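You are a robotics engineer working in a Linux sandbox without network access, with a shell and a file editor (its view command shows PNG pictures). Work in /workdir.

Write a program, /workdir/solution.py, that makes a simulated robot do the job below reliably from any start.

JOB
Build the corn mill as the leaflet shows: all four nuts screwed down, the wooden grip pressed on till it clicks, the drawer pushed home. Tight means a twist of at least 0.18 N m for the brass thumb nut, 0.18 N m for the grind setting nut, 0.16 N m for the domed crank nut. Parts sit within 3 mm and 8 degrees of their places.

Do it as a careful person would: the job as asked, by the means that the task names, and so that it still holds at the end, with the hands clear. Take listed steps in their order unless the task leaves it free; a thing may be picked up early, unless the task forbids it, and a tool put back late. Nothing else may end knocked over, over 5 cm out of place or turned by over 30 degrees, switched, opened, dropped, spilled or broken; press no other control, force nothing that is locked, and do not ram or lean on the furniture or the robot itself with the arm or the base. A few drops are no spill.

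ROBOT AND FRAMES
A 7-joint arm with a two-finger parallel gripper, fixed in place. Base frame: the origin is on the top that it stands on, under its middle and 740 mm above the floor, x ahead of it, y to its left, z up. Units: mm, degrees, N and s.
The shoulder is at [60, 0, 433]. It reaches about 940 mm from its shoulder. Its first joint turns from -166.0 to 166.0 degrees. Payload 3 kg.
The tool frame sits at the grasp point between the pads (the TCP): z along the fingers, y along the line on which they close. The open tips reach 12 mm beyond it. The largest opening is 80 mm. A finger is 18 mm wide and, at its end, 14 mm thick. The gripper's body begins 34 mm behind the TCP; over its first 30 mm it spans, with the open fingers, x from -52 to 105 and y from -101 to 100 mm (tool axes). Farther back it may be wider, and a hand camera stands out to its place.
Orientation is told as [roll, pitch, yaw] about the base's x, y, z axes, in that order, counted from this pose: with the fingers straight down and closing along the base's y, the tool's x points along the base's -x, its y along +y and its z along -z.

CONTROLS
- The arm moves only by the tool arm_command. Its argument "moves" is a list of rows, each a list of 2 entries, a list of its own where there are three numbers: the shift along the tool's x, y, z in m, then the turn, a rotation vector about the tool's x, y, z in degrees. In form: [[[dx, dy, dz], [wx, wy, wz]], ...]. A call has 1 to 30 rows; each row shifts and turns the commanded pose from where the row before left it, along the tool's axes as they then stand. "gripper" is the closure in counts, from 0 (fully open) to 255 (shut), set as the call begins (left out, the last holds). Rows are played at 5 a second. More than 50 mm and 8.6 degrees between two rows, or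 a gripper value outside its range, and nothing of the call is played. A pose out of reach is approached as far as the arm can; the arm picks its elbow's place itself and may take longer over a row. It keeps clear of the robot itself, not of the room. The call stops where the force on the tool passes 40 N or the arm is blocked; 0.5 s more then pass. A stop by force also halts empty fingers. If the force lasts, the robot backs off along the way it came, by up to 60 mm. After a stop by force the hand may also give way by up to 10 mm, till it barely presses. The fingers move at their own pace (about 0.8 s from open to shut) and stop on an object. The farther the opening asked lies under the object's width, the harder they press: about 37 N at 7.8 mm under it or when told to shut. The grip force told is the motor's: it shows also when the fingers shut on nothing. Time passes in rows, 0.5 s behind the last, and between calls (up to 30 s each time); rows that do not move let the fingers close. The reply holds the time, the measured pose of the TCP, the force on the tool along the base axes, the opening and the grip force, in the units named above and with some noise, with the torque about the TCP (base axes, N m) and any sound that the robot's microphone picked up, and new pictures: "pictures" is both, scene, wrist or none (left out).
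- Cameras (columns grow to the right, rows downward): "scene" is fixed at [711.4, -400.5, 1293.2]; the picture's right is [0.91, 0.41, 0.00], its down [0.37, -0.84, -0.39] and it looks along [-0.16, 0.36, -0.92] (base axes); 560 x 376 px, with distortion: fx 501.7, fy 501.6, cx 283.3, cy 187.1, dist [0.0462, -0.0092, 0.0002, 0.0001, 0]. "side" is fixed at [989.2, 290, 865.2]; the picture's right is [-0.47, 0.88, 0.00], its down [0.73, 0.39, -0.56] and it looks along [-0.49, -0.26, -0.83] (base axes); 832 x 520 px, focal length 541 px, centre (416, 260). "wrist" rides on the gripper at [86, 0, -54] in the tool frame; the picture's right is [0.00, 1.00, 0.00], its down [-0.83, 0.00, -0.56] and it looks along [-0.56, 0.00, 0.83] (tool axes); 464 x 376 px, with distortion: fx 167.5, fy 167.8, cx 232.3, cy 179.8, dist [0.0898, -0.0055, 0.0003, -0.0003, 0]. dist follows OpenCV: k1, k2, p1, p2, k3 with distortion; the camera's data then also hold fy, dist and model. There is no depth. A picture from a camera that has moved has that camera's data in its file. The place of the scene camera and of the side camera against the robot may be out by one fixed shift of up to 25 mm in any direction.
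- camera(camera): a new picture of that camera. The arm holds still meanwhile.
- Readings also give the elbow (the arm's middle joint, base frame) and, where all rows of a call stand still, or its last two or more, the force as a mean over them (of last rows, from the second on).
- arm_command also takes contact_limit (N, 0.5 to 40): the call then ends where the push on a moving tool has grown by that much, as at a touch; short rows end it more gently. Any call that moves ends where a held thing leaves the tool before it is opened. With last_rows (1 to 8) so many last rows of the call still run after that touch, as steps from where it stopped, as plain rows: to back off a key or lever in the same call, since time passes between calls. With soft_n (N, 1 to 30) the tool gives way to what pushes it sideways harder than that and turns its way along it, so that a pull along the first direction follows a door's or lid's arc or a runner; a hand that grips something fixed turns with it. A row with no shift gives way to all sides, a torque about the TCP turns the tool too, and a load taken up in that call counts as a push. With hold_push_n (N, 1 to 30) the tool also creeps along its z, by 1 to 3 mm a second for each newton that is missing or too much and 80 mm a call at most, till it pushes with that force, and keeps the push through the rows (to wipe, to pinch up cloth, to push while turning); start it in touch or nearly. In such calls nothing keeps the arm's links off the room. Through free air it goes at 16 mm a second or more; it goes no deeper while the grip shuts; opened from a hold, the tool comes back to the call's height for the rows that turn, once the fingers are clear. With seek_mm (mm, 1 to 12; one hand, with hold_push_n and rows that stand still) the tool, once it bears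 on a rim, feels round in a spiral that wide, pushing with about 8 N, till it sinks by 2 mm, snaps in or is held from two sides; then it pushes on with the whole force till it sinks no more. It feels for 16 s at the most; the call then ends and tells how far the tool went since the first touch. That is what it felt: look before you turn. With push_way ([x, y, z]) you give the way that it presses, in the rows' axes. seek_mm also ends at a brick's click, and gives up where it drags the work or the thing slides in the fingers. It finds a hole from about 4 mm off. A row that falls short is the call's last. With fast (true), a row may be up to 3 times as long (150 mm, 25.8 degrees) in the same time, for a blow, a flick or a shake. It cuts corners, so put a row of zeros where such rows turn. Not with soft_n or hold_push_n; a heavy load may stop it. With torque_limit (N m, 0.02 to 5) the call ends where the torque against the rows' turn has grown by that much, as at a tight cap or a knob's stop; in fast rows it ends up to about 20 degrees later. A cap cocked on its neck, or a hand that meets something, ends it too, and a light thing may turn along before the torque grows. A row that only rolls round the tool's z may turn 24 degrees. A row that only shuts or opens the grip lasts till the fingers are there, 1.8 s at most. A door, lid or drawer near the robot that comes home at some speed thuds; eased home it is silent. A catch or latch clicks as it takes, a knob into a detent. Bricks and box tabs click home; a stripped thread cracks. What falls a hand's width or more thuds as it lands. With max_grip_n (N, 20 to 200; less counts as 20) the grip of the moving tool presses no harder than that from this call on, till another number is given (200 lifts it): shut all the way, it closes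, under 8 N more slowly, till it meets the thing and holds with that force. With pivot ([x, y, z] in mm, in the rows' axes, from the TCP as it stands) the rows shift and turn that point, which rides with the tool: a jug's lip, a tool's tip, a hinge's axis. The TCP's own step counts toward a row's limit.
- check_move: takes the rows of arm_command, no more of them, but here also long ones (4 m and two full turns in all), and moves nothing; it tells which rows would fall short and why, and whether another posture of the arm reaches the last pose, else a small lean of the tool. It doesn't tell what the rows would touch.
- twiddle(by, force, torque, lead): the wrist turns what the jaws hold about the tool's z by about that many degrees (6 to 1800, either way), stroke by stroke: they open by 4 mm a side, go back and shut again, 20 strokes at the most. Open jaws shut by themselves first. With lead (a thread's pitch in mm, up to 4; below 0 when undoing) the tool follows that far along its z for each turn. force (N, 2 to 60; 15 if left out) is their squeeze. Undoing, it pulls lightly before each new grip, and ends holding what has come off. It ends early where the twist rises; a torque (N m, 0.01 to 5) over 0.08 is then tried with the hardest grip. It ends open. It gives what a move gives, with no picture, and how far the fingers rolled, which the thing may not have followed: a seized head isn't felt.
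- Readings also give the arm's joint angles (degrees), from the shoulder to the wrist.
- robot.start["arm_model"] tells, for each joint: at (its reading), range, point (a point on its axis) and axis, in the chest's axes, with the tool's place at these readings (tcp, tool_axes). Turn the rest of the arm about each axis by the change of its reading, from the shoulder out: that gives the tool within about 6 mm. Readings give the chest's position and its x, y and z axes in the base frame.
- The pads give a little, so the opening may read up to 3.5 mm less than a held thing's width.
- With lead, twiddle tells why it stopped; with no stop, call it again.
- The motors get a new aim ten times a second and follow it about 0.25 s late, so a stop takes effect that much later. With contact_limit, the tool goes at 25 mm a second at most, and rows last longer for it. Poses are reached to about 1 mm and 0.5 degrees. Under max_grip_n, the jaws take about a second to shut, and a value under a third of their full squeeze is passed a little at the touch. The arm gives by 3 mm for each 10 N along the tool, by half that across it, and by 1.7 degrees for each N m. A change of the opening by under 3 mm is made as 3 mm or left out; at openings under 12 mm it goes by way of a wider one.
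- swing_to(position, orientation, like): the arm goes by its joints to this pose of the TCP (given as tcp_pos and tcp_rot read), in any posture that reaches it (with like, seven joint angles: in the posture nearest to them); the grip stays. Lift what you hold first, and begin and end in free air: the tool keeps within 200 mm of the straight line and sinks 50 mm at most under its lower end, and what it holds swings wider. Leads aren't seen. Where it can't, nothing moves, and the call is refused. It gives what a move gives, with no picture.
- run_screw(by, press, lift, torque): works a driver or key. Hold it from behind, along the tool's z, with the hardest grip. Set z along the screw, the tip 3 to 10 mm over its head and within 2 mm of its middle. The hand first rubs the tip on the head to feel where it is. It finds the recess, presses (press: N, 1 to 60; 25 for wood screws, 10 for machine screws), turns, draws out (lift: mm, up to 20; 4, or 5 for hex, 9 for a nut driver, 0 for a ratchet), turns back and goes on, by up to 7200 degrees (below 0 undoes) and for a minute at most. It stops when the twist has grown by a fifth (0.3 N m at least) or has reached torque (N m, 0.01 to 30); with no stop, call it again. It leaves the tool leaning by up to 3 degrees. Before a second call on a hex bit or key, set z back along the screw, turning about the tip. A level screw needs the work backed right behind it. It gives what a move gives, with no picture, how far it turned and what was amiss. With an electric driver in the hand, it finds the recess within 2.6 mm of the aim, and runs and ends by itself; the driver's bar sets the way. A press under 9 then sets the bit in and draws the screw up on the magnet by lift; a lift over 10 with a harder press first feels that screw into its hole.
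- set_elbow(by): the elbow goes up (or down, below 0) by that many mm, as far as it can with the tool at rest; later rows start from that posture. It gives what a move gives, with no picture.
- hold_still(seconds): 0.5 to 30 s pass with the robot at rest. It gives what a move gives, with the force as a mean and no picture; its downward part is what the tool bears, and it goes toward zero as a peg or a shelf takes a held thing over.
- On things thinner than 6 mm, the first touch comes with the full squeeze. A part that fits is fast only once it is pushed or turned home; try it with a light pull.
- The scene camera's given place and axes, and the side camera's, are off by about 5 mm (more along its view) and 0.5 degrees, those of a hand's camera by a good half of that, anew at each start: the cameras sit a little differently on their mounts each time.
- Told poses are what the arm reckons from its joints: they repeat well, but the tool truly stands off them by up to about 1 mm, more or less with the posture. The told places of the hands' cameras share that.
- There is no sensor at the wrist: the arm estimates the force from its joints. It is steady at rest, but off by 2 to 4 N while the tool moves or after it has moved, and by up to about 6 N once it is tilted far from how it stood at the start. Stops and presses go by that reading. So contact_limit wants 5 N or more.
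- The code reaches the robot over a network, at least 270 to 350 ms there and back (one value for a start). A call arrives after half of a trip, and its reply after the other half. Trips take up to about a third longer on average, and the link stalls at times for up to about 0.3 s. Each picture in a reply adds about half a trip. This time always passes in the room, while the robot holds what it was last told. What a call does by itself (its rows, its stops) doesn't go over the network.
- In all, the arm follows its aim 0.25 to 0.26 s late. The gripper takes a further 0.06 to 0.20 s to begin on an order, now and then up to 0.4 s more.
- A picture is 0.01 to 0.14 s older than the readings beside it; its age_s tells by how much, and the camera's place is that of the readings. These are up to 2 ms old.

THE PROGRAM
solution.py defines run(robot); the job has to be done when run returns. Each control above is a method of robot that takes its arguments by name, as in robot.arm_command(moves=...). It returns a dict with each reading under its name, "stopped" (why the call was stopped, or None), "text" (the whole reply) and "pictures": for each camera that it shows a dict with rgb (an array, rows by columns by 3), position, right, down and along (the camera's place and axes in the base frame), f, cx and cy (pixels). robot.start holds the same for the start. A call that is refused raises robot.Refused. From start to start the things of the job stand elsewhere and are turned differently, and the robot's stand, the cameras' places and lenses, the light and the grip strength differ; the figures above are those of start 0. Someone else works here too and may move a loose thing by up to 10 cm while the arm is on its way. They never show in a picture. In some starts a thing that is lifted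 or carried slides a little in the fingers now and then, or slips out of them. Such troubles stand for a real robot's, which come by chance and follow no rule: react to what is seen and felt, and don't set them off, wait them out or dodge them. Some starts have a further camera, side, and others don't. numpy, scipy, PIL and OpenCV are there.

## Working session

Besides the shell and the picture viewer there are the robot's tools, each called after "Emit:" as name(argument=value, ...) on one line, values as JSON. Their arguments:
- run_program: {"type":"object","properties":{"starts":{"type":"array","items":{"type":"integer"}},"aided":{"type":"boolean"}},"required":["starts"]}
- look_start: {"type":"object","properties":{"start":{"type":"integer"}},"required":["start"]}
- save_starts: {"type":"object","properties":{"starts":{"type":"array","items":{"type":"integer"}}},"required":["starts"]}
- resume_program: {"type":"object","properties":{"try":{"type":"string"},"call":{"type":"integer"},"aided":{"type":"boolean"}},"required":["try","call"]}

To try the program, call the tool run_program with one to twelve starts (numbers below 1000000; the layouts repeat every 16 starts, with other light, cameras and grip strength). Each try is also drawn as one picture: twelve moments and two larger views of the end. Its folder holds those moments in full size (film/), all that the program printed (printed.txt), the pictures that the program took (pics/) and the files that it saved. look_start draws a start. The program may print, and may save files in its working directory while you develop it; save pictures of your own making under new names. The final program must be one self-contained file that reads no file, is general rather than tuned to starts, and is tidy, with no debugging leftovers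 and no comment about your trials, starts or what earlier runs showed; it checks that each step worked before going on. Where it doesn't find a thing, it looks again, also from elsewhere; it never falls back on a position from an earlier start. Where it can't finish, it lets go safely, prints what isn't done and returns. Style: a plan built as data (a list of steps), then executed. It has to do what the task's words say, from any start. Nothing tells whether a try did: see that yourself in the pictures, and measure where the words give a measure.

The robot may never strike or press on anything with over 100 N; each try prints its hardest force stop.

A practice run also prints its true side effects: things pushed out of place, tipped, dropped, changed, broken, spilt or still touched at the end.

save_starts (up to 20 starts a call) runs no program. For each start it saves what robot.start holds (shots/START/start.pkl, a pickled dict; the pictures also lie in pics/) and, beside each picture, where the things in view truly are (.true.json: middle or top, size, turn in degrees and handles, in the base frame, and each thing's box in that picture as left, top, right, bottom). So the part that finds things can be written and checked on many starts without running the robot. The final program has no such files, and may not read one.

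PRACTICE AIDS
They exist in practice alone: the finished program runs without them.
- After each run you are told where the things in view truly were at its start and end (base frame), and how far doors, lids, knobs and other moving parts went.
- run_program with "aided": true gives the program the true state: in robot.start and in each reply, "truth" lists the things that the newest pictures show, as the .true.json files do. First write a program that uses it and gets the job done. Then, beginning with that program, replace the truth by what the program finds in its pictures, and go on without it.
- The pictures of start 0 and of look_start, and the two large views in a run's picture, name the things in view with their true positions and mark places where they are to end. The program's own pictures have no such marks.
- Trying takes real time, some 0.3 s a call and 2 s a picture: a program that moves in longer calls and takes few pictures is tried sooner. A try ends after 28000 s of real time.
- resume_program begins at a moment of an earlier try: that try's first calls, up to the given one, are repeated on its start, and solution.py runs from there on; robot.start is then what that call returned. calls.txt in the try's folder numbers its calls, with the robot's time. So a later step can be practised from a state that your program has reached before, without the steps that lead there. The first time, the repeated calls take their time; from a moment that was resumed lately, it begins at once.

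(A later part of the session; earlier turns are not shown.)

```bash
cd /workdir && cat src/f_bench.py src/g_hold.py
```

```text
# ---------------------------------------------------------------- what is known of the table

KIT = (HOPPER, DRAWER, CRANK, CONE, RING, GRIND_NUT, GRIP, THUMB_NUT, THUMB_NUT, SPRING, DOMED_NUT)


@dataclass(eq=False)
class Part:
    kind: Kind
    place: np.ndarray
    fitted: bool = False


def overlap(a, b):
    """Whether the two parts would take up the same room."""
    return any(one.kind.shape.way_out(apply(inverse(one.place) @ other.place, other.kind.probes), UP, 2.0) > 0
               for one, other in ((a, b), (b, a)))


def share_out(kinds, found):
    """Gives each of the kinds a spot of its own from the (merit, part) pairs, with the most merit in all."""
    spots, table = [], {}
    for merit, part in sorted(found, key=lambda pair: -pair[0]):
        spot = next((spot for spot in spots if overlap(spot, part)), part)
        if spot is part:
            spots.append(part)
        table.setdefault((part.kind, spot), (merit, part))
    merits = np.reshape([table.get((kind, spot), [0])[0] for kind in kinds for spot in spots], (len(kinds), len(spots)))
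    pairs = [(kinds[row], spots[column]) for row, column in zip(*linear_sum_assignment(merits, maximize=True))]
    return [table[pair] for pair in pairs if pair in table]


class Bench:
    """The mill, the leaflet and the parts, as the cameras have shown them."""

    def __init__(self, arm):
        self.arm, self.mount = arm, np.eye(4)
        self.mill, self.parts, self.mistaken, self.traces, self.sweeps = None, [], [], {}, 0

    def others(self, *but):
        return [(part.kind.shape, part.place) for part in self.parts if part not in but]

    def look(self):
        picture = self.arm.robot.camera(camera="wrist")["pictures"]["wrist"]
        return View(picture, self.arm.tool, self.arm.opening).correct(self.mount)

    def look_from(self, tool):
        self.arm.move(arc_path(self.arm.aim, tool), gripper=0)
        return self.look()

    def find_mill(self):
        """Picks the mill out of the fixed cameras' pictures, and makes sure of it from above."""
        pictures = self.arm.robot.start["pictures"]
        guesses = [guess for name in ("scene", "side") if name in pictures
                   for guess in Search([View(pictures[name])], (350, -150), 750, 5.0).find(BODY, count=6)]
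        for _, guess in sorted(guesses, key=lambda pair: -pair[0])[:6]:
            self.arm.travel(above(hand([*guess[:2, 3], 320], bearing(guess[:2, 3]))), gripper=0)
            found = Search([self.look()], guess[:2, 3], 250, 3.0).find(BODY, count=4)
            note("mill", [round(merit, 2) for merit, _ in found])
            if found and found[0][0] > 0.22:
                return found[0][1]
        raise Trouble("the mill's body is not to be seen")

    def survey(self):
        """Finds the mill, tunes the hand camera on it from four sides, and finds the rest."""
        guess = self.find_mill()
        outward = heading(guess) + 180 * (abs(wrap(heading(guess) - bearing(guess[:2, 3]))) > 90)
        views = [self.look_from(hand([*guess[:2, 3], 225], outward + turn)) for turn in (-90, 0, 85, 165)]
        fits = [fit(views, BODY.shape, guess @ pose(yaw=turn), (5, 5, 0, 0, 0, 3),
                    (8, 8, 6, 6, 4, 4, 3, 2, 2, 1.5, 1.5), mount=np.eye(4)) for turn in (0, 180)]
        place, support, self.mount = max(fits, key=lambda result: result[1])
        note("calibration", show(place), [round(result[1], 2) for result in fits], untwist(self.mount).round(2))
        if support < 0.3:
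            raise Trouble("the mill's body does not look as it should")
        self.mill = Part(BODY, place, fitted=True)
        self.parts = [self.mill]
        views = [view.correct(self.mount) for view in views]
        self.find_leaflet(views)
        self.take_stock(views + self.side_views())

    def side_views(self):
        """Pictures of the table on both sides of the mill, from other places each time."""
        x, turn = ((150, 0), (120, -40), (170, 20))[self.sweeps % 3]
        self.sweeps += 1
        sides = sorted(apply(self.mill.place, [[(x, -10, 230), (x, -110, 230)], [(-x, -110, 230), (-x, -10, 230)]]),
                       key=lambda points: np.linalg.norm(points[0, :2]))
        return [self.look_from(hand(point, bearing(point) + spin + turn))
                for points, spin in zip(sides, (180, 0)) for point in points]

    def find_leaflet(self, views):
        for merit, place in Search(views, self.mill.place[:2, 3], 480, 5.0, self.others()).find(LEAFLET, count=8):
            if (inverse(place) @ self.mill.place)[1, 3] > 0:
                place = place @ pose(yaw=180)
            note("leaflet", round(merit, 2), show(inverse(self.mill.place) @ place))
            if merit > 0.3:
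                self.parts.append(Part(LEAFLET, place))
                return

    def take_stock(self, views):
        """Looks in the views for the parts of the kit that are not accounted for."""
        missing = list(KIT)
        for part in self.parts:
            if part.kind in missing:
                missing.remove(part.kind)
        search = Search(views, self.mill.place[:2, 3], 500, 2.0, self.others())
        for least in (0.45, 0.36):
            for shape, place in self.others():
                search.rule_out(shape, place)
            found = [(merit, Part(kind, place)) for kind in dict.fromkeys(missing)
                     for merit, place in search.find(kind, count=4 if kind.period else 12)]
            for merit, part in share_out(missing, [pair for pair in found if self.is_new(pair[1])]):
                if merit > least:
                    note("found", part.kind.name, round(merit, 2), versus(part))
                    missing.remove(part.kind)
                    self.parts.append(part)

    def is_new(self, part):
        return not any(overlap(part, other) for other in self.parts + [p for p in self.mistaken if p.kind is part.kind])

    def lose(self, part, near):
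        """Forgets where a part is, but not where to look for it first."""
        self.parts.remove(part)
        self.traces[part.kind] = near[:3, 3]

    def views_round(self, point):
        return [self.look_from(above(hand([*point[:2], 0], bearing(point) + spin))) for spin in (0, 85, 170)]

    def loose(self, kind):
        """A part of that kind that is not fitted yet, the one nearest to the mill."""
        for _ in range(4):
            parts = [part for part in self.parts if part.kind is kind and not part.fitted]
            if parts:
                return min(parts, key=lambda part: np.linalg.norm(part.place[:2, 3] - self.mill.place[:2, 3]))
            self.arm.go(above(self.arm.aim))
            self.take_stock(self.views_round(self.traces.pop(kind)) if kind in self.traces else self.side_views())
        raise Trouble(f"the {kind.name} is not to be seen")

    def sight(self, part, views):
        """Measures a loose part from close by; one that is not where it was is forgotten."""
        others, kind = self.others(part), part.kind
        views = [view.mask(others) for view in views]
        starts = [part.place @ pose(*shift) for shift in ((0, 0), *regular(4, 4.0))]
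        fits = [fit(views, kind.shape, start, upright_slack(kind, 4), (4, 3, 2, 1.5, 1.5), others) for start in starts]
        place, support, _ = max(fits, key=lambda result: result[1])
        note("sight", kind.name, round(support, 2), round(colour_match(views, kind, place), 2), change(part.place, place), versus(Part(kind, place)))
        if support < 0.35:
            self.lose(part, part.place)
            raise Trouble(f"the {kind.name} is no longer where it was")
        part.place = place

    def sight_mill(self, view):
        """Follows the mill, with all that is on it, to where the view shows it."""
        place, support, _ = fit([view], BODY.shape, self.mill.place, (2, 2, 0, 0, 0, 1), others=self.others(self.mill))
        note("sight mill", round(support, 2), change(self.mill.place, place), versus(Part(BODY, place)))
        if support > 0.25:
            shift = place @ inverse(self.mill.place)
            for part in self.parts:
                if part.fitted:
                    part.place = shift @ part.place

    def cloud(self, near, *but):
        """Points on the things round a place."""
        points = np.vstack([apply(place, shape.cloud) for shape, place in self.others(*but)])
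        return points[np.linalg.norm(points[:, :2] - near[:2, 3], axis=1) < 300]


# ---------------------------------------------------------------- ways to hold the parts

PITCHES = (0, 15, -15, 30, -30, 42, 52)
CARRY_HEIGHT = 66.0  # clears all that stands loose on the table
LEEWAY = 16.0


@dataclass(frozen=True, eq=False)
class Hold:
    tool: np.ndarray  # the tool's pose in the part's frame
    width: float  # what the jaws read when they hold it
    cant: float = 0.0  # how far the hand leans across a wall, which the part follows as the jaws shut

    @property
    def opening(self):
        return round(self.width + 13)

    def grasp(self, place):
        return place @ self.tool @ pose(roll=self.cant)


def holds_across(width, height, x=0.0, yaws=range(0, 360, 30)):
    """Holds that take a part between the jaws, with the finger tips just above its foot at the lowest."""
    def lowest(pitch):
        return 1.5 + 12.5 * np.cos(np.radians(pitch)) + 9.5 * np.sin(np.radians(abs(pitch)))
    return [Hold(hand((x, 0, max(height, lowest(pitch))), yaw, pitch), width) for yaw in yaws for pitch in PITCHES]


HOLDS = {
    DRAWER: [Hold(hand((side * 41.2, 20, 39), 90), 4.5, cant)
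             for side in (-1, 1) for cant in (0, -8, 8, -14, 14, -20, 20, -28, 28)],
    SPRING: holds_across(17, 0),
    RING: holds_across(52, 24, yaws=range(30, 360, 60)),
    CONE: holds_across(17, 52),
    HOPPER: [Hold(pose(yaw=turn) @ hand((44.6, 0, 43), yaw), 3.0) for turn in range(0, 360, 30) for yaw in (90, 270)],
    THUMB_NUT: holds_across(24.5, 16),
    GRIND_NUT: holds_across(40, 0),
    CRANK: holds_across(13.5, 0, 24, (0, 180)),
    DOMED_NUT: holds_across(23, 0),
    GRIP: holds_across(27.5, 28),
}


def way_out(tool, opening, points, direction):
    """How far the hand must go in that direction to be clear of the points."""
    points, direction = apply(inverse(tool), points), direction @ tool[:3, :3]
    return max(PALM.way_out(points, direction, 3.0), fingers(opening).way_out(points, direction, 1.0))


def can_enter(tool, opening, points):
    return apply(tool, PALM.corners)[:, 2].min() > BOARD + 6 and way_out(tool, opening, points, -tool[:3, 2]) == 0


def carry_path(start, end, opening, shape, held, points):
    """The way that takes a held thing from one pose to just over another, no higher than it need be."""
    path, heights = [start, *arc_path(start, end, 10, 2.5)], []
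    points = points[points[:, 2] > CARRY_HEIGHT - LEEWAY]
    for tool in path:
        tool = raised(tool, CARRY_HEIGHT - apply(tool @ held, shape.corners)[:, 2].min())
        heights.append(tool[2, 3] + max(body.way_out(apply(inverse(there), points), UP @ there[:3, :3], LEEWAY)
                                        for body, there in ((PALM, tool), (fingers(opening), tool), (shape, tool @ held))))
    heights = np.minimum(np.maximum.accumulate(heights), np.maximum.accumulate(heights[::-1])[::-1])
    apart = np.abs(np.subtract.outer(*2 * [np.arange(len(path))]))
    heights = (heights - 20 * np.maximum(apart - 1, 0)).max(axis=1)
    path = [raised(tool, height - tool[2, 3]) for tool, height in zip(path, heights)]
    return line_path(start, path[0], 40) + thinned(path)


def thinned(path):
    """The poses of a fine path that make long rows."""
    kept = path[:1]
    for tool, following in zip(path, path[1:]):
        step = untwist(inverse(kept[-1]) @ following)
        if np.linalg.norm(step[:3]) > 46 or np.linalg.norm(step[3:]) > 8:
            kept.append(tool)
    return kept[1:] + path[-1:]
```

```bash
cd /workdir && cat src/h_job.py src/i_steps.py; cat dev/mk.py dev/dbg.py
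```

```text
# ---------------------------------------------------------------- handling parts

STAND_OFF = 70.0


class Job:
    """The robot at its work: takes parts, brings them to the mill and lets them go."""

    def __init__(self, robot):
        self.arm = Arm(robot)
        self.bench = Bench(self.arm)
        self.part = self.hold = self.held = self.way_back = None

    def on_mill(self, place):
        return self.bench.mill.place @ place

    def placings(self, step, held, opening, points, falls):
        """The ways to set a held part on its seat, the easiest first, as (cost, seat, fall)."""
        options = []
        for turn in np.arange(0, 360, step.kind.period or 30):
            seat = step.seat @ pose(yaw=turn)
            tool = self.on_mill(seat) @ inverse(held)
            key = (tool.round(1) + 0.0).tobytes()
            if key not in falls:
                falls[key] = way_out(tool, opening, points, UP)
            if falls[key] <= step.fall:
                options.append((strain(tool) + step.fall_cost * falls[key], seat, falls[key]))
        return sorted(options, key=lambda option: option[0])

    def choose_hold(self, part, step):
        """The easiest hold with room for the hand, both where the part lies and where it goes."""
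        round_part = self.bench.cloud(part.place, part)
        round_seat = self.bench.cloud(self.on_mill(step.seat), part)
        options, falls = [], {}
        for hold in HOLDS[part.kind]:
            grasp = hold.grasp(part.place)
            if can_enter(grasp, hold.opening, round_part):
                placings = self.placings(step, inverse(hold.tool), hold.opening, round_seat, falls)
                if placings:
                    options.append((strain(grasp) + placings[0][0], hold))
        for cost, hold in sorted(options, key=lambda option: option[0]):
            grasp = hold.grasp(part.place)
            if self.arm.reaches(route(self.arm.aim, backed(grasp, STAND_OFF)) + [backed(grasp, -4), raised(grasp, 18)]):
                note("hold", len(options), round(cost), to_polar(grasp).round(), hold.cant)
                return hold
        raise Trouble(f"the hand cannot get at the {part.kind.name}")

    def pick_up(self, step):
        arm, bench, part = self.arm, self.bench, self.bench.loose(step.kind)
        hold, views = self.choose_hold(part, step), []
        for go, way in ((arm.travel, STAND_OFF), (arm.go, 32)):
            go(backed(hold.grasp(part.place), way), gripper=0 if way == STAND_OFF else closure(hold.opening))
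            views.append(bench.look())
            bench.sight(part, views)
        if not arm.line(hold.grasp(part.place), 4, rest=1, contact_limit=8):
            raise Trouble(f"the fingers met something on the way to the {part.kind.name}")
        arm.jaws(0)
        if abs(arm.opening - hold.width) > 3:
            arm.jaws(hold.opening)
            bench.lose(part, part.place)
            raise Trouble(f"the jaws did not get hold of the {part.kind.name}")
        self.part, self.hold = part, hold
        self.held = inverse(arm.tool @ pose(roll=-hold.cant)) @ part.place
        self.held[1, 3] = inverse(hold.tool)[1, 3]
        note("held", arm.opening, change(inverse(hold.tool), self.held))
        probe(self, "closed")
        lifted = raised(arm.aim, 18)
        self.way_back = [arm.aim, lifted, backed(lifted, STAND_OFF - 18)]
        arm.move(line_path(arm.aim, lifted, 5) + line_path(lifted, self.way_back[-1], 15))

    def is_holding(self):
        return self.part is not None and self.arm.opening > 0.5 * self.hold.width

    def sight_held(self):
        """Measures the mill, and how the part sits in the fingers."""
        part = self.part
        part.place = self.arm.tool @ self.held
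        view = self.bench.look()
        self.bench.sight_mill(view)
        place, support, _ = fit([view], part.kind.shape, part.place, (2, 2, 2, 3, 3, 2 if part.kind.period else 0))
        note("in hand", round(support, 2), change(part.place, place), versus(part), versus(Part(part.kind, place)))
        if part.kind.period >= 180 and support > 0.3:
            self.held = inverse(self.arm.tool) @ place

    def bring(self, step):
        """Carries the held part to where it starts onto its seat; returns that seat and how far it will fall."""
        arm = self.arm
        points = self.bench.cloud(self.on_mill(step.seat), self.part)
        for cost, seat, fall in self.placings(step, inverse(self.hold.tool), self.hold.opening, points, {}):
            start, end = (self.tool_for(pose(*shift) @ seat) for shift in (step.start, (0, 0, fall)))
            if arm.reaches(route(arm.aim, start) + [end]):
                note("bring", round(cost), round(fall, 1), to_polar(end).round())
                arm.travel(start)
                self.way_back.append(start)
                self.sight_held()
                return seat, fall
        raise Trouble(f"the arm cannot bring the {step.kind.name} to its place")

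    def tool_for(self, place):
        """The tool's pose that puts the held part at a place in the mill's frame."""
        return self.on_mill(place) @ inverse(self.held)

    def held_place(self):
        """Where the held part is, in the mill's frame."""
        return inverse(self.bench.mill.place) @ self.arm.tool @ self.held

    def lower(self, height):
        """Slides the held part down over its pin, feeling for the way where it bears; tells whether it got down."""
        arm = self.arm
        for attempt in range(7):
            if attempt % 2:
                arm.follow([arm.aim] * 3, hold_push_n=7, seek_mm=3, push_way=(-UP @ arm.aim[:3, :3]).tolist())
            else:
                arm.line(raised(arm.aim, height - self.held_place()[2, 3]), 2, contact_limit=6)
            note("seek" if attempt % 2 else "lower", show(self.held_place()), versus(Part(self.part.kind, arm.tool @ self.held)))
            if self.held_place()[2, 3] < height + 2 or not self.is_holding():
                return True
        return False

    def let_go(self, place):
        part, self.part = self.part, None
        part.place = place
        self.arm.jaws(self.hold.opening)
        self.arm.go(backed(self.arm.aim, 50))
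        return part

    def put_back(self):
        """Takes the held part off the mill, and sets it down where it was taken from."""
        arm, (grasp, lifted, stand_off, *starts) = self.arm, self.way_back
        for start in starts:
            way = start[:3, 3] - arm.aim[:3, 3]
            level = pose(*way[:2], 0) @ arm.aim
            arm.follow(line_path(arm.aim, level, 5) + line_path(level, start, 5), contact_limit=20)
        arm.travel(stand_off)
        arm.go(lifted)
        arm.line(grasp, 2, contact_limit=6)
        self.let_go(arm.tool @ pose(roll=-self.hold.cant) @ self.held)

    def recover(self):
        """Frees the hand after trouble, and brings it up clear of everything."""
        arm = self.arm
        arm.follow([arm.aim] * 3)
        if self.is_holding():
            self.put_back()
        elif self.part is not None:
            self.bench.lose(self.part, arm.tool)
            self.part = None
        elif arm.tool[2, 3] < CROSSING_HEIGHT - 40:
            arm.line(backed(arm.aim, 50), 5, contact_limit=15)
        arm.go(above(arm.aim))

    def inspect(self, part, seat, axis):
        """Looks at a part on the mill from aslant; returns how far along the axis it stands off its seat."""
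        arm, bench, place = self.arm, self.bench, self.on_mill(seat)
        yaw = bearing(arm.aim[:3, 3]) + to_polar(arm.aim)[3]
        arm.travel(hand([*place[:2, 3], 245], yaw) @ pose(x=70), gripper=0)
        view = bench.look()
        bench.sight_mill(view)
        slack = np.r_[0.5 + 2 * np.abs(axis @ seat[:3, :3]), 1, 1, 1 if part.kind.period else 0]
        fits = [fit([view], part.kind.shape, self.on_mill(pose(*axis * way) @ seat), slack, (3, 2, 1.5, 1.5),
                    bench.others(part)) for way in (0, 5, 10, 15)]
        place, support, _ = max(zip(fits, (0.1, 0, 0, 0)), key=lambda pair: pair[0][1] + pair[1])[0]
        off = ((inverse(bench.mill.place) @ place)[:3, 3] - seat[:3, 3]) @ axis
        note("seat", part.kind.name, round(off, 1), [round(f[1], 2) for f in fits], change(self.on_mill(seat), place), versus(Part(part.kind, self.on_mill(seat))))
        return off, support

    def fitted_at(self, step):
        parts = [part for part in self.bench.parts if part.kind is step.kind and part.fitted]
        return min(parts, key=lambda part: np.linalg.norm(part.place[:3, 3] - self.on_mill(step.seat)[:3, 3]))


# ---------------------------------------------------------------- the steps

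FRONT = np.array([0.0, -1.0, 0.0])


def survey(job, step):
    job.bench.survey()


def put_on(job, step):
    job.pick_up(step)
    seat, fall = job.bring(step)
    job.arm.go(job.tool_for(pose(*step.start) @ seat))
    if not job.lower(seat[2, 3] + fall):
        raise Trouble(f"the {step.kind.name} does not go down")
    seat = seat @ pose(pitch=step.sag)
    part = job.let_go(job.on_mill(seat))
    part.fitted = True
    job.inspect(part, seat, UP)


def slide_in(job, step):
    """Sets the drawer's back end down on the mill's foot, and slides it in till the foot carries it."""
    arm = job.arm

    def tool_for(y, z, dip=0.0):
        return job.tool_for(pose(0, y, z, roll=-dip))

    job.pick_up(step)
    job.bring(step)
    arm.go(tool_for(-192, 22))
    job.sight_held()
    arm.move(line_path(arm.aim, tool_for(-190, 14.5, 1.7), 3))
    way = line_path(arm.aim, tool_for(-160, 14.5, 1.5), 2) + line_path(tool_for(-160, 14.5, 1.5), tool_for(-115, 13), 3)
    arm.follow(way, contact_limit=10)
    note("slid", show(job.held_place()))
    if job.held_place()[1, 3] < -126:
        raise Trouble("the drawer does not go in")
    job.let_go(job.on_mill(pose(0, job.held_place()[1, 3], step.seat[2, 3]))).fitted = True


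def push_home(job, step):
    """Pushes on the drawer's front, with a finger on each side of its knob."""
    arm, part = job.arm, job.fitted_at(step)

    def tool_at(y, z=54):
        return job.on_mill(hand((0, y, z), 90, -10))

    arm.travel(tool_at(-160, 110), gripper=closure(40))
    arm.go(tool_at(-160))
    arm.line(tool_at(-78), 3, contact_limit=9)
    note("pushed", untwist(inverse(job.bench.mill.place) @ arm.tool).round(1))
    arm.move(line_path(arm.aim, tool_at(-115)) + line_path(tool_at(-115), tool_at(-130, 110)))
    part.place = job.on_mill(step.seat)
    job.inspect(part, step.seat, FRONT)


def widest_swing(job, part, place, opening):
    """The yaw from which the hand can turn a nut farthest without meeting anything, and how far that is."""
    points, best, swing = job.bench.cloud(place, part), (0, 0), -5
    for yaw in bearing(place[:3, 3]) + np.arange(-70, 201, 5):
        swing = swing + 5 if can_enter(hand(place[:3, 3], yaw), opening + 5, points) else -5
        best = max(best, (swing, yaw))
    return best[::-1]


def screw_down(job, step):
    arm, part = job.arm, job.fitted_at(step)
    opening, middle = HOLDS[step.kind][0].width + 9, raised(step.seat, 15.5)
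    yaw, swing = widest_swing(job, part, job.on_mill(middle), opening)
    note("swing", round(yaw - heading(job.bench.mill.place)) % 360, swing)
    arm.travel(backed(hand(job.on_mill(middle)[:3, 3], yaw), 40), gripper=closure(opening))
    job.bench.sight_mill(job.bench.look())
    start = hand(job.on_mill(middle)[:3, 3], yaw)
    if not arm.line(start, 4, contact_limit=8):
        raise Trouble(f"the fingers met something on the way to the {part.kind.name}")
    for count in range(int(7.5 * 360 / swing) + 1):
        if arm.roll(swing, 0, step.lead, torque_limit=0.25):
            arm.roll(-swing, opening, step.lead)
        else:
            arm.jaws(opening)
            arm.move(line_path(arm.aim, start))
            if count * swing > 4.5 * 360:
                break
    note("tight after", count * swing / 360)
    ladder(job, step, start, opening)
    arm.go(backed(arm.aim, 50))
    part.place = job.on_mill(step.seat)
    job.inspect(part, step.seat, UP)


def straighten(job, step):
    """Brings the crank to the middle of its play, by pinching its end."""
    arm = job.arm
    pinch = job.on_mill(hand(apply(step.seat, (CRANK_LENGTH, 0, 14)), 270))
    arm.travel(backed(pinch, 45), gripper=closure(50))
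    job.bench.sight_mill(job.bench.look())
    arm.line(job.on_mill(hand(apply(step.seat, (CRANK_LENGTH, 0, 14)), 270)), 4, contact_limit=8)
    arm.follow([arm.aim] * 4, gripper=255)
    arm.jaws(50)
    arm.go(backed(arm.aim, 45))
    job.fitted_at(step).place = job.on_mill(step.seat)
    job.inspect(job.fitted_at(step), step.seat, UP)


def press_on(job, step):
    arm, part = job.arm, job.fitted_at(step)
    top = job.on_mill(hand(apply(step.seat, (0, 0, 38.5 + 12)), 270))
    arm.travel(backed(top, 25), gripper=255)
    arm.line(backed(top, -14), 1, contact_limit=30)
    note("pressed", change(top, arm.tool))
    arm.go(backed(arm.aim, 40))
    part.place = job.on_mill(step.seat)
    job.inspect(part, step.seat, UP)


@dataclass(frozen=True, eq=False)
class Step:
    name: str
    action: Callable
    kind: Kind = None
    seat: np.ndarray = None  # where the part is to be after the step, in the mill's frame
    start: tuple = None  # from where it is brought there, counted from the seat
    fall: float = 0.0  # how far it may slide down by itself where the hand cannot follow
    fall_cost: float = 0.1
    sag: float = 0.0  # how far it tips by its own weight once it is let go
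    lead: float = 1.0


PLAN = [
    Step("find the mill and its parts", survey),
    Step("slide the drawer in", slide_in, DRAWER, pose(0, -115, 12), (0, -100, 50)),
    Step("push the drawer home", push_home, DRAWER, pose(0, -65.3, 12)),
    Step("put the spring on the spindle", put_on, SPRING, pose(z=80), (0, 0, 120), fall=75),
    Step("put the ring burr in its socket", put_on, RING, pose(z=80), (0, 0, 120), fall=60, fall_cost=2.0),
    Step("put the cone burr on the spindle", put_on, CONE, pose(z=96), (0, 0, 104), fall=20),
    Step("put the hopper on its studs", put_on, HOPPER, pose(z=104), (0, 0, 96), fall=17),
    Step("set the first thumb nut on its stud", put_on, THUMB_NUT, pose(STUD_X, 0, 115), (0, 0, 45)),
    Step("screw the first thumb nut down", screw_down, THUMB_NUT, pose(STUD_X, 0, 109)),
    Step("set the second thumb nut on its stud", put_on, THUMB_NUT, pose(-STUD_X, 0, 115), (0, 0, 45)),
    Step("screw the second thumb nut down", screw_down, THUMB_NUT, pose(-STUD_X, 0, 109)),
    Step("set the grind nut on the spindle", put_on, GRIND_NUT, pose(z=158), (0, 0, 42)),
    Step("screw the grind nut down", screw_down, GRIND_NUT, pose(z=149.3), lead=1.5),
    Step("put the crank on the square", put_on, CRANK, pose(z=168, yaw=90), (0, 0, 33), sag=8),
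    Step("set the domed nut on the spindle", put_on, DOMED_NUT, pose(z=184), (0, 0, 16)),
    Step("screw the domed nut down", screw_down, DOMED_NUT, pose(z=178)),
    Step("straighten the crank", straighten, CRANK, pose(z=168, yaw=90)),
    Step("set the grip on the crank's pin", put_on, GRIP, pose(0, CRANK_LENGTH, 180), (0, 0, 24)),
    Step("press the grip on", press_on, GRIP, pose(0, CRANK_LENGTH, 177.5)),
]
ATTEMPTS = 4


def carry_out(job, step):
    """Does a step, beginning it anew after trouble; tells whether it got done."""
    for _ in range(ATTEMPTS):
        try:
            step.action(job, step)
            return True
        except (Trouble, job.arm.robot.Refused) as trouble:
            print(f"{step.name}: {trouble}")
        job.recover()
    return False


def run(robot):
    job = Job(robot)
    for number, step in enumerate(PLAN):
        begin(job, step)
        if not carry_out(job, step):
            print("Not done:", "; ".join(step.name for step in PLAN[number:]))
            break
    job.arm.go(above(raised(job.arm.aim, 50)))
# mk.py [steps=0,1,2] [resume=RUN:STEP] [extra=file] | final
import sys,glob,re,pickle,base64,subprocess
a=dict((x.split('=',1)+[''])[:2] for x in sys.argv[1:])
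s=''.join(open(f).read() for f in sorted(glob.glob('/workdir/src/*.py')))
if 'final' in a:
    s=re.sub(r'(?m)^\s*?(note|probe|begin)\(.*\n','',s) if False else ''.join(l for l in s.splitlines(True) if not re.match(r'\s*(note|probe|begin)\(',l))
else:
    s+=open('/workdir/dev/dbg.py').read()
    if 'steps' in a: s+=f"STEPS={list(eval(a['steps']))}\n"
    if 'resume' in a:
        run,i=a['resume'].split(':'); n,st=pickle.load(open(f'/workdir/runs/{run}/states.pkl','rb'))[int(i)]
        st=dict(mount=st['mount'].tolist(),parts=[(p[0],p[1].tolist(),*p[2:]) for p in st['parts']])
        s+=f"RESUME={base64.b64encode(pickle.dumps(st))!r}\n"; print('resume at call',n,'(+ replayed calls)')
    if 'by' in a: s+="BY_START="+repr({tuple(pickle.load(open(f'/workdir/shots/{k}/start.pkl','rb'))['tcp_pos']):list(v) for k,v in eval(a['by']).items()})+"\n"
    if 'extra' in a: s+=open('/workdir/dev/'+a['extra']).read()
open('/workdir/solution.py','w').write(s); exec(s,{'__name__':'x'} if False else sys.modules['__main__'].__dict__); print(len(s.splitlines()),'lines'); subprocess.run('date')


# ---- dev only
import pickle as _pk, builtins as _bi, time as _time, traceback as _tb, base64 as _b64
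_LOG=[]; _SPY=[None]; _JOB=[]
def note(*a):
    _LOG.append(' '.join(str(x.tolist() if isinstance(x,np.ndarray) else x) for x in a).replace(', ',','))
def print(*a): note('PRINT',*a); _bi.print(*a)
class Spy:
    def __init__(s,robot):
        s.r=robot; s.start=robot.start; s.Refused=robot.Refused; s.log=[]; s.n=0; s.tag=''; s.truth=[]; s.last=robot.start; s.see(robot.start); s.states={}; s.log.append(('start',robot.start))
    def see(s,rep):
        for t in rep.get('truth') or []:
            old=[o for o in s.truth if o['name']==t['name']]
            if 'thumb' in t['name']:
                old=sorted(old,key=lambda o:np.linalg.norm(np.subtract(o['centre'],t['centre'])))
                old=old[:1] if old and np.linalg.norm(np.subtract(old[0]['centre'],t['centre']))<12 else []
            s.truth=[o for o in s.truth if not any(o is x for x in old)]+[dict(t,n=s.n)]
    def __getattr__(s,name):
        def f(**k):
            try: rep=getattr(s.r,name)(**k)
            except s.Refused as e: s.n+=1; note(f'#{s.n} {name} REFUSED',str(e)[:200]); s.log.append((s.tag,{})); raise
            s.n+=1; s.see(rep)
            opts=' '.join(f'{a}={np.round(b,2).tolist() if isinstance(b,list) else b}' for a,b in k.items() if a!='moves')
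            if 'tcp_pos' in rep:
                s.last=rep
                note(f"#{s.n} {name[:3]}{len(k.get('moves',[]))} {opts} t{rep['time_s']:.0f} p{rep['tcp_pos']} r{rep['tcp_rot']} F{rep['wrist_force']} M{rep['moment'][2]} w{rep['gripper_width']} g{rep['grasp_force']} j7 {rep['joint angles'][6]:.0f} ez{rep['elbow'][2]:.0f}"+_near(rep))
            else: note(f"#{s.n} {name} {opts}")
            known=('time_s','tcp_pos','tcp_rot','wrist_force','moment','gripper_width','grasp_force','joint','elbow','chest','stops so','taken','mean force')
            for l in rep['text'].split('\n'):
                if l and not l.startswith(known): note('     >',l[:200])
            s.log.append((s.tag,rep)); return rep
        return f
    def save(s): _pk.dump(s.log,open('log.pkl','wb')); _pk.dump(s.states,open('states.pkl','wb')); open('log.txt','w').write('\n'.join(_LOG)+'\n')
def show(T): return f"{T[:3,3].round(1).tolist()} yaw {heading(T):.1f} lean {lean(T):.1f}"
def change(A,B): return untwist(inverse(A)@B).round(1).tolist()
TRUE={'body':('corn mill body',(0,5)),'drawer':('meal drawer',(0,-44.5)),'spring':('burr spring',(0,0)),'ring burr':('ring burr',(0,0)),'cone burr':('cone burr',(0,0)),'hopper':('mill hopper',(0,0)),'thumb nut':('brass thumb nut',(0,0)),'grind nut':('grind setting nut',(0,0)),'crank':('mill crank',(-51.3,0)),'domed nut':('domed crank nut',(0,0)),'wooden grip':('wooden crank grip',(0,0))}
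def versus(part):
    s=_SPY[0]; n,off=TRUE[part.kind.name]
    T=[(pose(*t['centre'][:2],t['foot_top_z'][0],t['yaw'])@pose(*off),t) for t in (s.truth if s else []) if t['name']==n]
    if not T: return 'at '+show(part.place)
    P,t=min(T,key=lambda p:np.linalg.norm(p[0][:3,3]-part.place[:3,3])); d=P[:3,3]-part.place[:3,3]
    return f"TRUE{'' if t['n']==s.n else '(old)'}{d.round(1).tolist()}" + (f" y{wrap(heading(P)-heading(part.place),part.kind.period):.0f}" if part.kind.period else '') + (f" tilt{t['tilt']}" if t['tilt'] else '')
def probe(job,what):
    if what=='closed' or what%4==3:
        job.bench.look()
        if what!='closed': note('turning',what,[(t['name'][:5],t['foot_top_z'],t['yaw']) for t in _SPY[0].truth if 'nut' in t['name'] and t['foot_top_z'][0]>90])
def _state(job):
    b=job.bench; return dict(mount=b.mount,parts=[(p.kind.name,p.place,p.fitted) for p in b.parts])
def begin(job,step):
    _JOB[:]=[job]; s=_SPY[0]; s.tag=step.name; i=_FULL.index(step); s.states[i]=(s.n,_state(job)); note(f'== {i} {step.name} cpu{_time.process_time():.0f}')
    if job.bench.mill is None and RESUME:
        st=_pk.loads(_b64.b64decode(RESUME)); b=job.bench; b.mount=np.array(st['mount']); K={k.name:k for k in (*KIT,BODY,LEAFLET)}
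        b.parts=[Part(K[n],np.array(p),f) for n,p,f in st['parts']]; b.mill=b.parts[0]
_run=run; _FULL=list(PLAN); RESUME=None; STEPS=None
def run(robot):
    s=_SPY[0]=Spy(robot); _pick_steps(robot)
    if STEPS is not None: PLAN[:]=[_FULL[i] for i in STEPS]
    try: _run(s); s.states[99]=(s.n,_state(_JOB[0]))
    except Exception as e:
        note(_tb.format_exc()); _bi.print('!',s.tag,repr(e)[:150])
        try: s.camera(camera='wrist')
        except Exception: pass
    finally: s.save()
BY_START={}
def _pick_steps(robot):
    global STEPS
    for k,v in BY_START.items():
        if np.allclose(k,robot.start['tcp_pos'],atol=1.0): STEPS=v

def _near(rep):
    T=[t for t in rep.get('truth') or [] if t['name'] in [v[0] for v in TRUE.values()] and t['name']!='corn mill body']
    if not T or not any(k in _SPY[0].tag for k in ('screw','straight','press')): return ''
    n=TRUE[{'thumb':'thumb nut','grind':'grind nut','domed':'domed nut','straight':'domed nut','press':'wooden grip'}[[k for k in ('thumb','grind','domed','straight','press') if k in _SPY[0].tag][0]]][0]
    C=[t for t in T if t['name']=='mill crank' and t['centre'][2]>100]; T=[t for t in T if t['name']==n]
    if not T: return ''
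    t=min(T,key=lambda t:np.linalg.norm(np.subtract(t['centre'],rep['tcp_pos'])))
    return f" N z{t['foot_top_z'][0]:.0f} y{t['yaw']:.0f}"+(f" C y{C[0]['yaw']:.0f} t{C[0]['tilt']}" if C else '')
def ladder(*a): pass
```

```bash
cd /workdir && cat dev/x4.py dev/off.py dev/lv.py dev/g.sh dev/s.py dev/t7.py; sed -n 1,82p dev/util.py | grep -n "^def" ; ls runs | tr '\n' ' '; df -h . | tail -1
```

```text
import random
def unwind(job):
    arm=job.arm; J=arm.reply['joint angles']
    if abs(J[2])<60: return
    p=to_polar(arm.aim); p[0]=np.clip(p[0],480,600); p[2]=380; p[3]=45; p[4:]=0
    arm.move(line_path(arm.aim,raised(arm.aim,380-arm.aim[2,3]))); arm.move(arc_path(arm.aim,from_polar(p)))
    r=arm.reply
    try: arm.call('swing_to',position=r['tcp_pos'],orientation=r['tcp_rot'],like=[p[1],0,0,125,0,35,-45])
    except arm.robot.Refused as e: note('refused',e)
    note('UNWOUND',J,arm.reply['joint angles'])
def take(job,step):
    arm, bench, part = job.arm, job.bench, job.bench.loose(step.kind)
    hold, views = job.choose_hold(part, step), []
    for go, way in ((arm.travel, STAND_OFF), (arm.go, 32)):
        go(backed(hold.grasp(part.place), way), gripper=0 if way == STAND_OFF else closure(hold.opening))
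        views.append(bench.look()); bench.sight(part, views)
    if not arm.line(hold.grasp(part.place), 4, rest=1, contact_limit=8): raise Trouble('met')
    arm.jaws(0); held=inverse(hold.tool)
    seat=job.placings(step,held,hold.opening,bench.cloud(job.on_mill(step.seat),part),{})[0][1]
    if step.kind is DRAWER: seat=pose(0,-100)@seat
    pts=np.vstack([apply(pl,sh.cloud) for sh,pl in bench.others(part)])
    t=_time.process_time(); path=carry_path(arm.aim,job.on_mill(seat)@hold.tool,hold.opening,part.kind.shape,held,pts)
    note('PATH',round(_time.process_time()-t,2),[tuple(int(x) for x in (P@held)[:3,3]) for P in path])
    return part,hold,path
def drops(job,step,numbers):
    arm,bench=job.arm,job.bench; rnd=random.Random(int(abs(_SPY[0].start['tcp_pos'][1])*10)); S=_SPY[0]
    for n in numbers:
        st=_FULL[n]; S.tag='drop '+st.kind.name
        try:
            unwind(job)
            part,hold,path=take(job,st)
        except Trouble as e:
            note('SKIP',e); arm.follow([arm.aim]*3,gripper=closure(45)); arm.line(backed(arm.aim,50)); arm.go(above(arm.aim)); continue
        k=rnd.randrange(0,len(path)-1)
        if k: arm.follow(path[:k])
        arm.follow(path[k:k+4],gripper=closure(hold.width+20))
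        note('DROPPED',st.kind.name,k,len(path),(path[min(k+1,len(path)-1)]@inverse(hold.tool))[:3,3].round())
        bench.parts.remove(part); near=arm.tool[:3,3]; arm.go(above(arm.aim)); S.states[100+S.n]=(S.n,_state(job))
        S.tag='round '+st.kind.name
        try:
            bench.views_round(near); arm.robot.camera(camera='scene')
            name=TRUE[st.kind.name][0]; T=[t for t in S.truth if t['name']==name and t['n']>=S.n-2]
            T=[t for t in T if not any(p.kind is st.kind and np.linalg.norm(p.place[:2,3]-t['centre'][:2])<5 for p in bench.parts)]
            note('LIES',[(t['centre'],t['tilt'],t['yaw'],t['foot_top_z']) for t in T])
            S.tag='close '+st.kind.name
            for t in T[:1]:
                c=t['centre']; inner=np.linalg.norm(np.subtract(c[:2],bench.mill.place[:2,3]))<170
                for spin in (0,90):
                    arm.travel(hand([c[0],c[1],200 if inner else 110],bearing(c)+spin)); bench.look()
        except Trouble as e: note('SKIP',e)
        arm.go(above(arm.aim))
def twist_test(job,step,start,opening):
    arm=job.arm; start=start@pose(yaw=20); arm.go(start); S=_SPY[0]
    def stroke(op,lim,rate):
        path=[start]*3+[start@pose(yaw=a) for a in np.arange(rate,61,rate)]
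        ok=arm.follow(line_path(arm.aim,start)+path,gripper=closure(op),torque_limit=lim); a=change(start,arm.tool)[5]
        arm.jaws(opening); arm.go(start); return round(a) if not ok else '-'
    note('FREE',[(l,stroke(opening,l,6)) for l in (.06,.09,.12,.15)])
    for rate in (6,3):
        note('SLIP',rate,[(l,stroke(0,l,rate)) for l in (.2,.25,.3,.35,.4,.5,.6)])
    for T in (.2,.3):
        arm.call('twiddle',by=40,torque=T,force=60); arm.go(start)
    arm.follow([arm.aim]*4,gripper=255); P=arm.aim
    for d in (1,2,4,6,8):
        arm.follow([P@pose(z=d)]*3); note('AXIAL',d,round(arm.tool[2,3]-P[2,3],1),arm.force)
    arm.jaws(opening); arm.go(start); arm.follow([arm.aim]*4,gripper=255); P=arm.aim
    for l in (6,10,14,18):
        arm.line(P@pose(z=-4),2,contact_limit=l); note('PULL',l,round(arm.tool[2,3]-P[2,3],1),arm.force); arm.jaws(opening); arm.go(P); arm.follow([arm.aim]*4,gripper=255)
    arm.jaws(opening); arm.go(start@pose(yaw=60))
    for l in (.15,.2,.25,.3,.4):
        P=start@pose(yaw=60); ok=arm.follow([P]*4+[P@pose(yaw=-a) for a in range(3,31,3)],gripper=255,torque_limit=l); note('UNDO',l,ok); arm.jaws(opening); arm.go(P)
ladder=twist_test
_FULL+= [Step('dropsA',lambda j,s:drops(j,s,(1,3,4,5,6))),Step('dropsB',lambda j,s:drops(j,s,(7,11,13,14,17,9))),Step('dropsC',lambda j,s:drops(j,s,(3,4,5,13,17)))]
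import sys,glob,time,json,pickle; sys.path.insert(0,'/workdir/dev')
import cv2,numpy as np
exec(''.join(open(f).read() for f in sorted(glob.glob('/workdir/src/*.py')))+open('/workdir/dev/dbg.py').read())
import builtins; print=builtins.print
from util import stack,overlay
def toolpose(rep): r,p,y=rep['tcp_rot']; return hand(rep['tcp_pos'],y,p,r)
def views_of(run):
    L=pickle.load(open(f'/workdir/runs/{run}/log.pkl','rb')); out=[]; last=None
    for i,(t,r) in enumerate(L):
        if 'tcp_pos' in r: last=r
        if r.get('pictures') and 'wrist' in r['pictures'] and last and t!='start': v=View(r['pictures']['wrist'],toolpose(last),last['gripper_width']); v.tag=t; v.i=i; v.truth=r.get('truth'); out.append(v)
    return out
def states_of(run): return pickle.load(open(f'/workdir/runs/{run}/states.pkl','rb'))
def true_things(s):
    T={}
    for f in glob.glob(f'/workdir/shots/{s}/pics/*.true.json'):
        for t in json.load(open(f))['things']: T[(t['name'],tuple(t['centre']))]=dict(t,n=0)
    return list(T.values())
KINDS={k.name:k for k in (*KIT,BODY,LEAFLET)}
STARTS=[0,1,2,3,5,7,9,10,11,12,14,15]
def flush():
    print('\n'.join(_LOG)); _LOG.clear()
# lv.py run:calls[,calls] ...  [box=x0,y0,x1,y1] [sc=1] [cols=4]  -> t.png ; calls may be 'all' or a tag prefix
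exec(open('/workdir/dev/off.py').read())
o=dict(x.split('=') for x in sys.argv[1:] if '=' in x); box=list(map(int,o.get('box','0,0,464,376').split(','))); sc=float(o.get('sc',1)); cols=int(o.get('cols',4)); ims=[]
for a in sys.argv[1:]:
    if '=' in a: continue
    run,sel=a.split(':'); sel=sel.split(','); V=views_of(run)
    for v in V:
        if 'all' in sel or str(v.i) in sel or any(t in v.tag for t in sel if not t.lstrip('-').isdigit()) or any(t.startswith('-') and v is V[int(t)] for t in sel):
            c=cv2.resize(v.rgb[box[1]:box[3],box[0]:box[2],::-1][::-1,::-1],None,fx=sc,fy=sc,interpolation=cv2.INTER_CUBIC); c=(255*(c/255.)**.75).astype(np.uint8).copy()
            cv2.putText(c,f'{run[4:]} #{v.i}',(4,14),0,.5,(255,255,0),1); ims.append(c)
cv2.imwrite('/workdir/dev/t.png',stack([stack(ims[i:i+cols]) for i in range(0,len(ims),cols)],0))
#!/bin/bash
# g.sh run [from-step]
awk -v s="== ${2:-1} " 'index($0,s)==1{p=1} p' /workdir/runs/$1/log.txt | grep -E '^(==|hold|sight|held|in hand|bring|slid|pushed|lower|seek|seat|swing|turning|tight|pressed|PRINT|[A-Z][a-z]+|     > [^e])' | cut -c1-${3:-170} | uniq -c | sed 's/^ *1 //'
# s.py run step [n] : compact stroke listing
import sys,re
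L=open(f'/workdir/runs/{sys.argv[1]}/log.txt').read().split('\n== '); T=[x for x in L if x.startswith(sys.argv[2]+' ')][0].split('\n')
out=[]
for l in T:
    m=re.match(r'#(\d+) (\w+) (.*?) ?t(\d+) p(\S+) r\[.*?,.*?,(\S+)\] F(\S+) M(\S+) w(\S+) g(\S+) j7 (\S+) ez\S+(.*)',l)
    if m: out.append(f"#{m[1]} {m[2]} {m[3].replace('gripper=','g').replace('torque_limit','tl')} t{m[4]} y{m[6]} F{m[7]} M{m[8]} w{m[9]} g{m[10]} j{m[11]}{m[12]}")
    elif l.startswith('     >') and out: out[-1]+=' |'+l[7:60]
    elif not l.startswith(('landed','#')): out.append(l[:110])
a,b=map(int,(sys.argv[3] if len(sys.argv)>3 else '0:999').split(':')); print('\n'.join(out[a:b]))
exec(open('/workdir/dev/off.py').read())
class S: n=0
for run in sys.argv[1:]:
    s=int(run.split('start')[1])%16; _SPY[0]=S(); S.truth=true_things(s); b=Bench(None)
    if run.startswith('010'):
        B,b.mount=pickle.load(open('cal010.pkl','rb'))[s]; V=[v.correct(b.mount) for v in views_of(run) if v.tag in('far','cal','near')]
    else:
        st=states_of(run)[1][1]; B,b.mount=st['parts'][0][1],st['mount']; V=[v.correct(b.mount) for v in views_of(run) if v.tag.startswith('find')][1:]
    b.mill=Part(BODY,B,True); b.parts=[b.mill]; b.find_leaflet(V); _LOG.clear(); t=time.time()
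    b.take_stock(V); print(run,len(_LOG),f'{time.time()-t:.0f}s',[l[6:] for l in _LOG if float(l.split(' TRUE')[0].split()[-1])<.5 or np.abs(eval(l.split('TRUE')[1].split()[0])).max()>2.5],flush=True)
2:def load(path):
6:def proj(pic,P):
11:def frame(x,y,yaw,z=0):
13:def rect(pic,T,ax,val,ur,vr,sc=4,gamma=.6,grid=10,pj=None):
27:def stack(ims,ax=1):
32:def toolpose(rep): 
34:def logviews(run,tags=None,upto=999):
42:def overlay(v,items,box=None,sc=4,gamma=.7,pad=12):
52:def bundle(views,build,params,free,T,mount,reaches,fitT=(0,1,2,5),fitM=range(6),intool=False,verbose=True):
002_start1 003_start5 004_start5 005_start0 006_start4 007_start4 008_start4 009_start4 010_start0 010_start1 010_start10 010_start11 010_start12 010_start14 010_start15 010_start2 010_start3 010_start5 010_start7 010_start9 011_start15 011_start4 011_start8 012_start0 012_start1 012_start12 012_start15 012_start2 012_start5 013_start0 013_start1 013_start15 013_start2 014_start5 014_start7 015_start15 016_start15 016_start4 016_start5 016_start7 016_start9 017_start0 017_start1 017_start10 017_start12 017_start2 017_start21 017_start22 017_start23 017_start24 017_start27 017_start3 017_start4 018_start0 018_start1 018_start11 018_start12 018_start14 018_start15 018_start2 018_start3 018_start4 018_start5 018_start7 018_start9 /dev/vda        252G  2.5G   79G   4% /
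```

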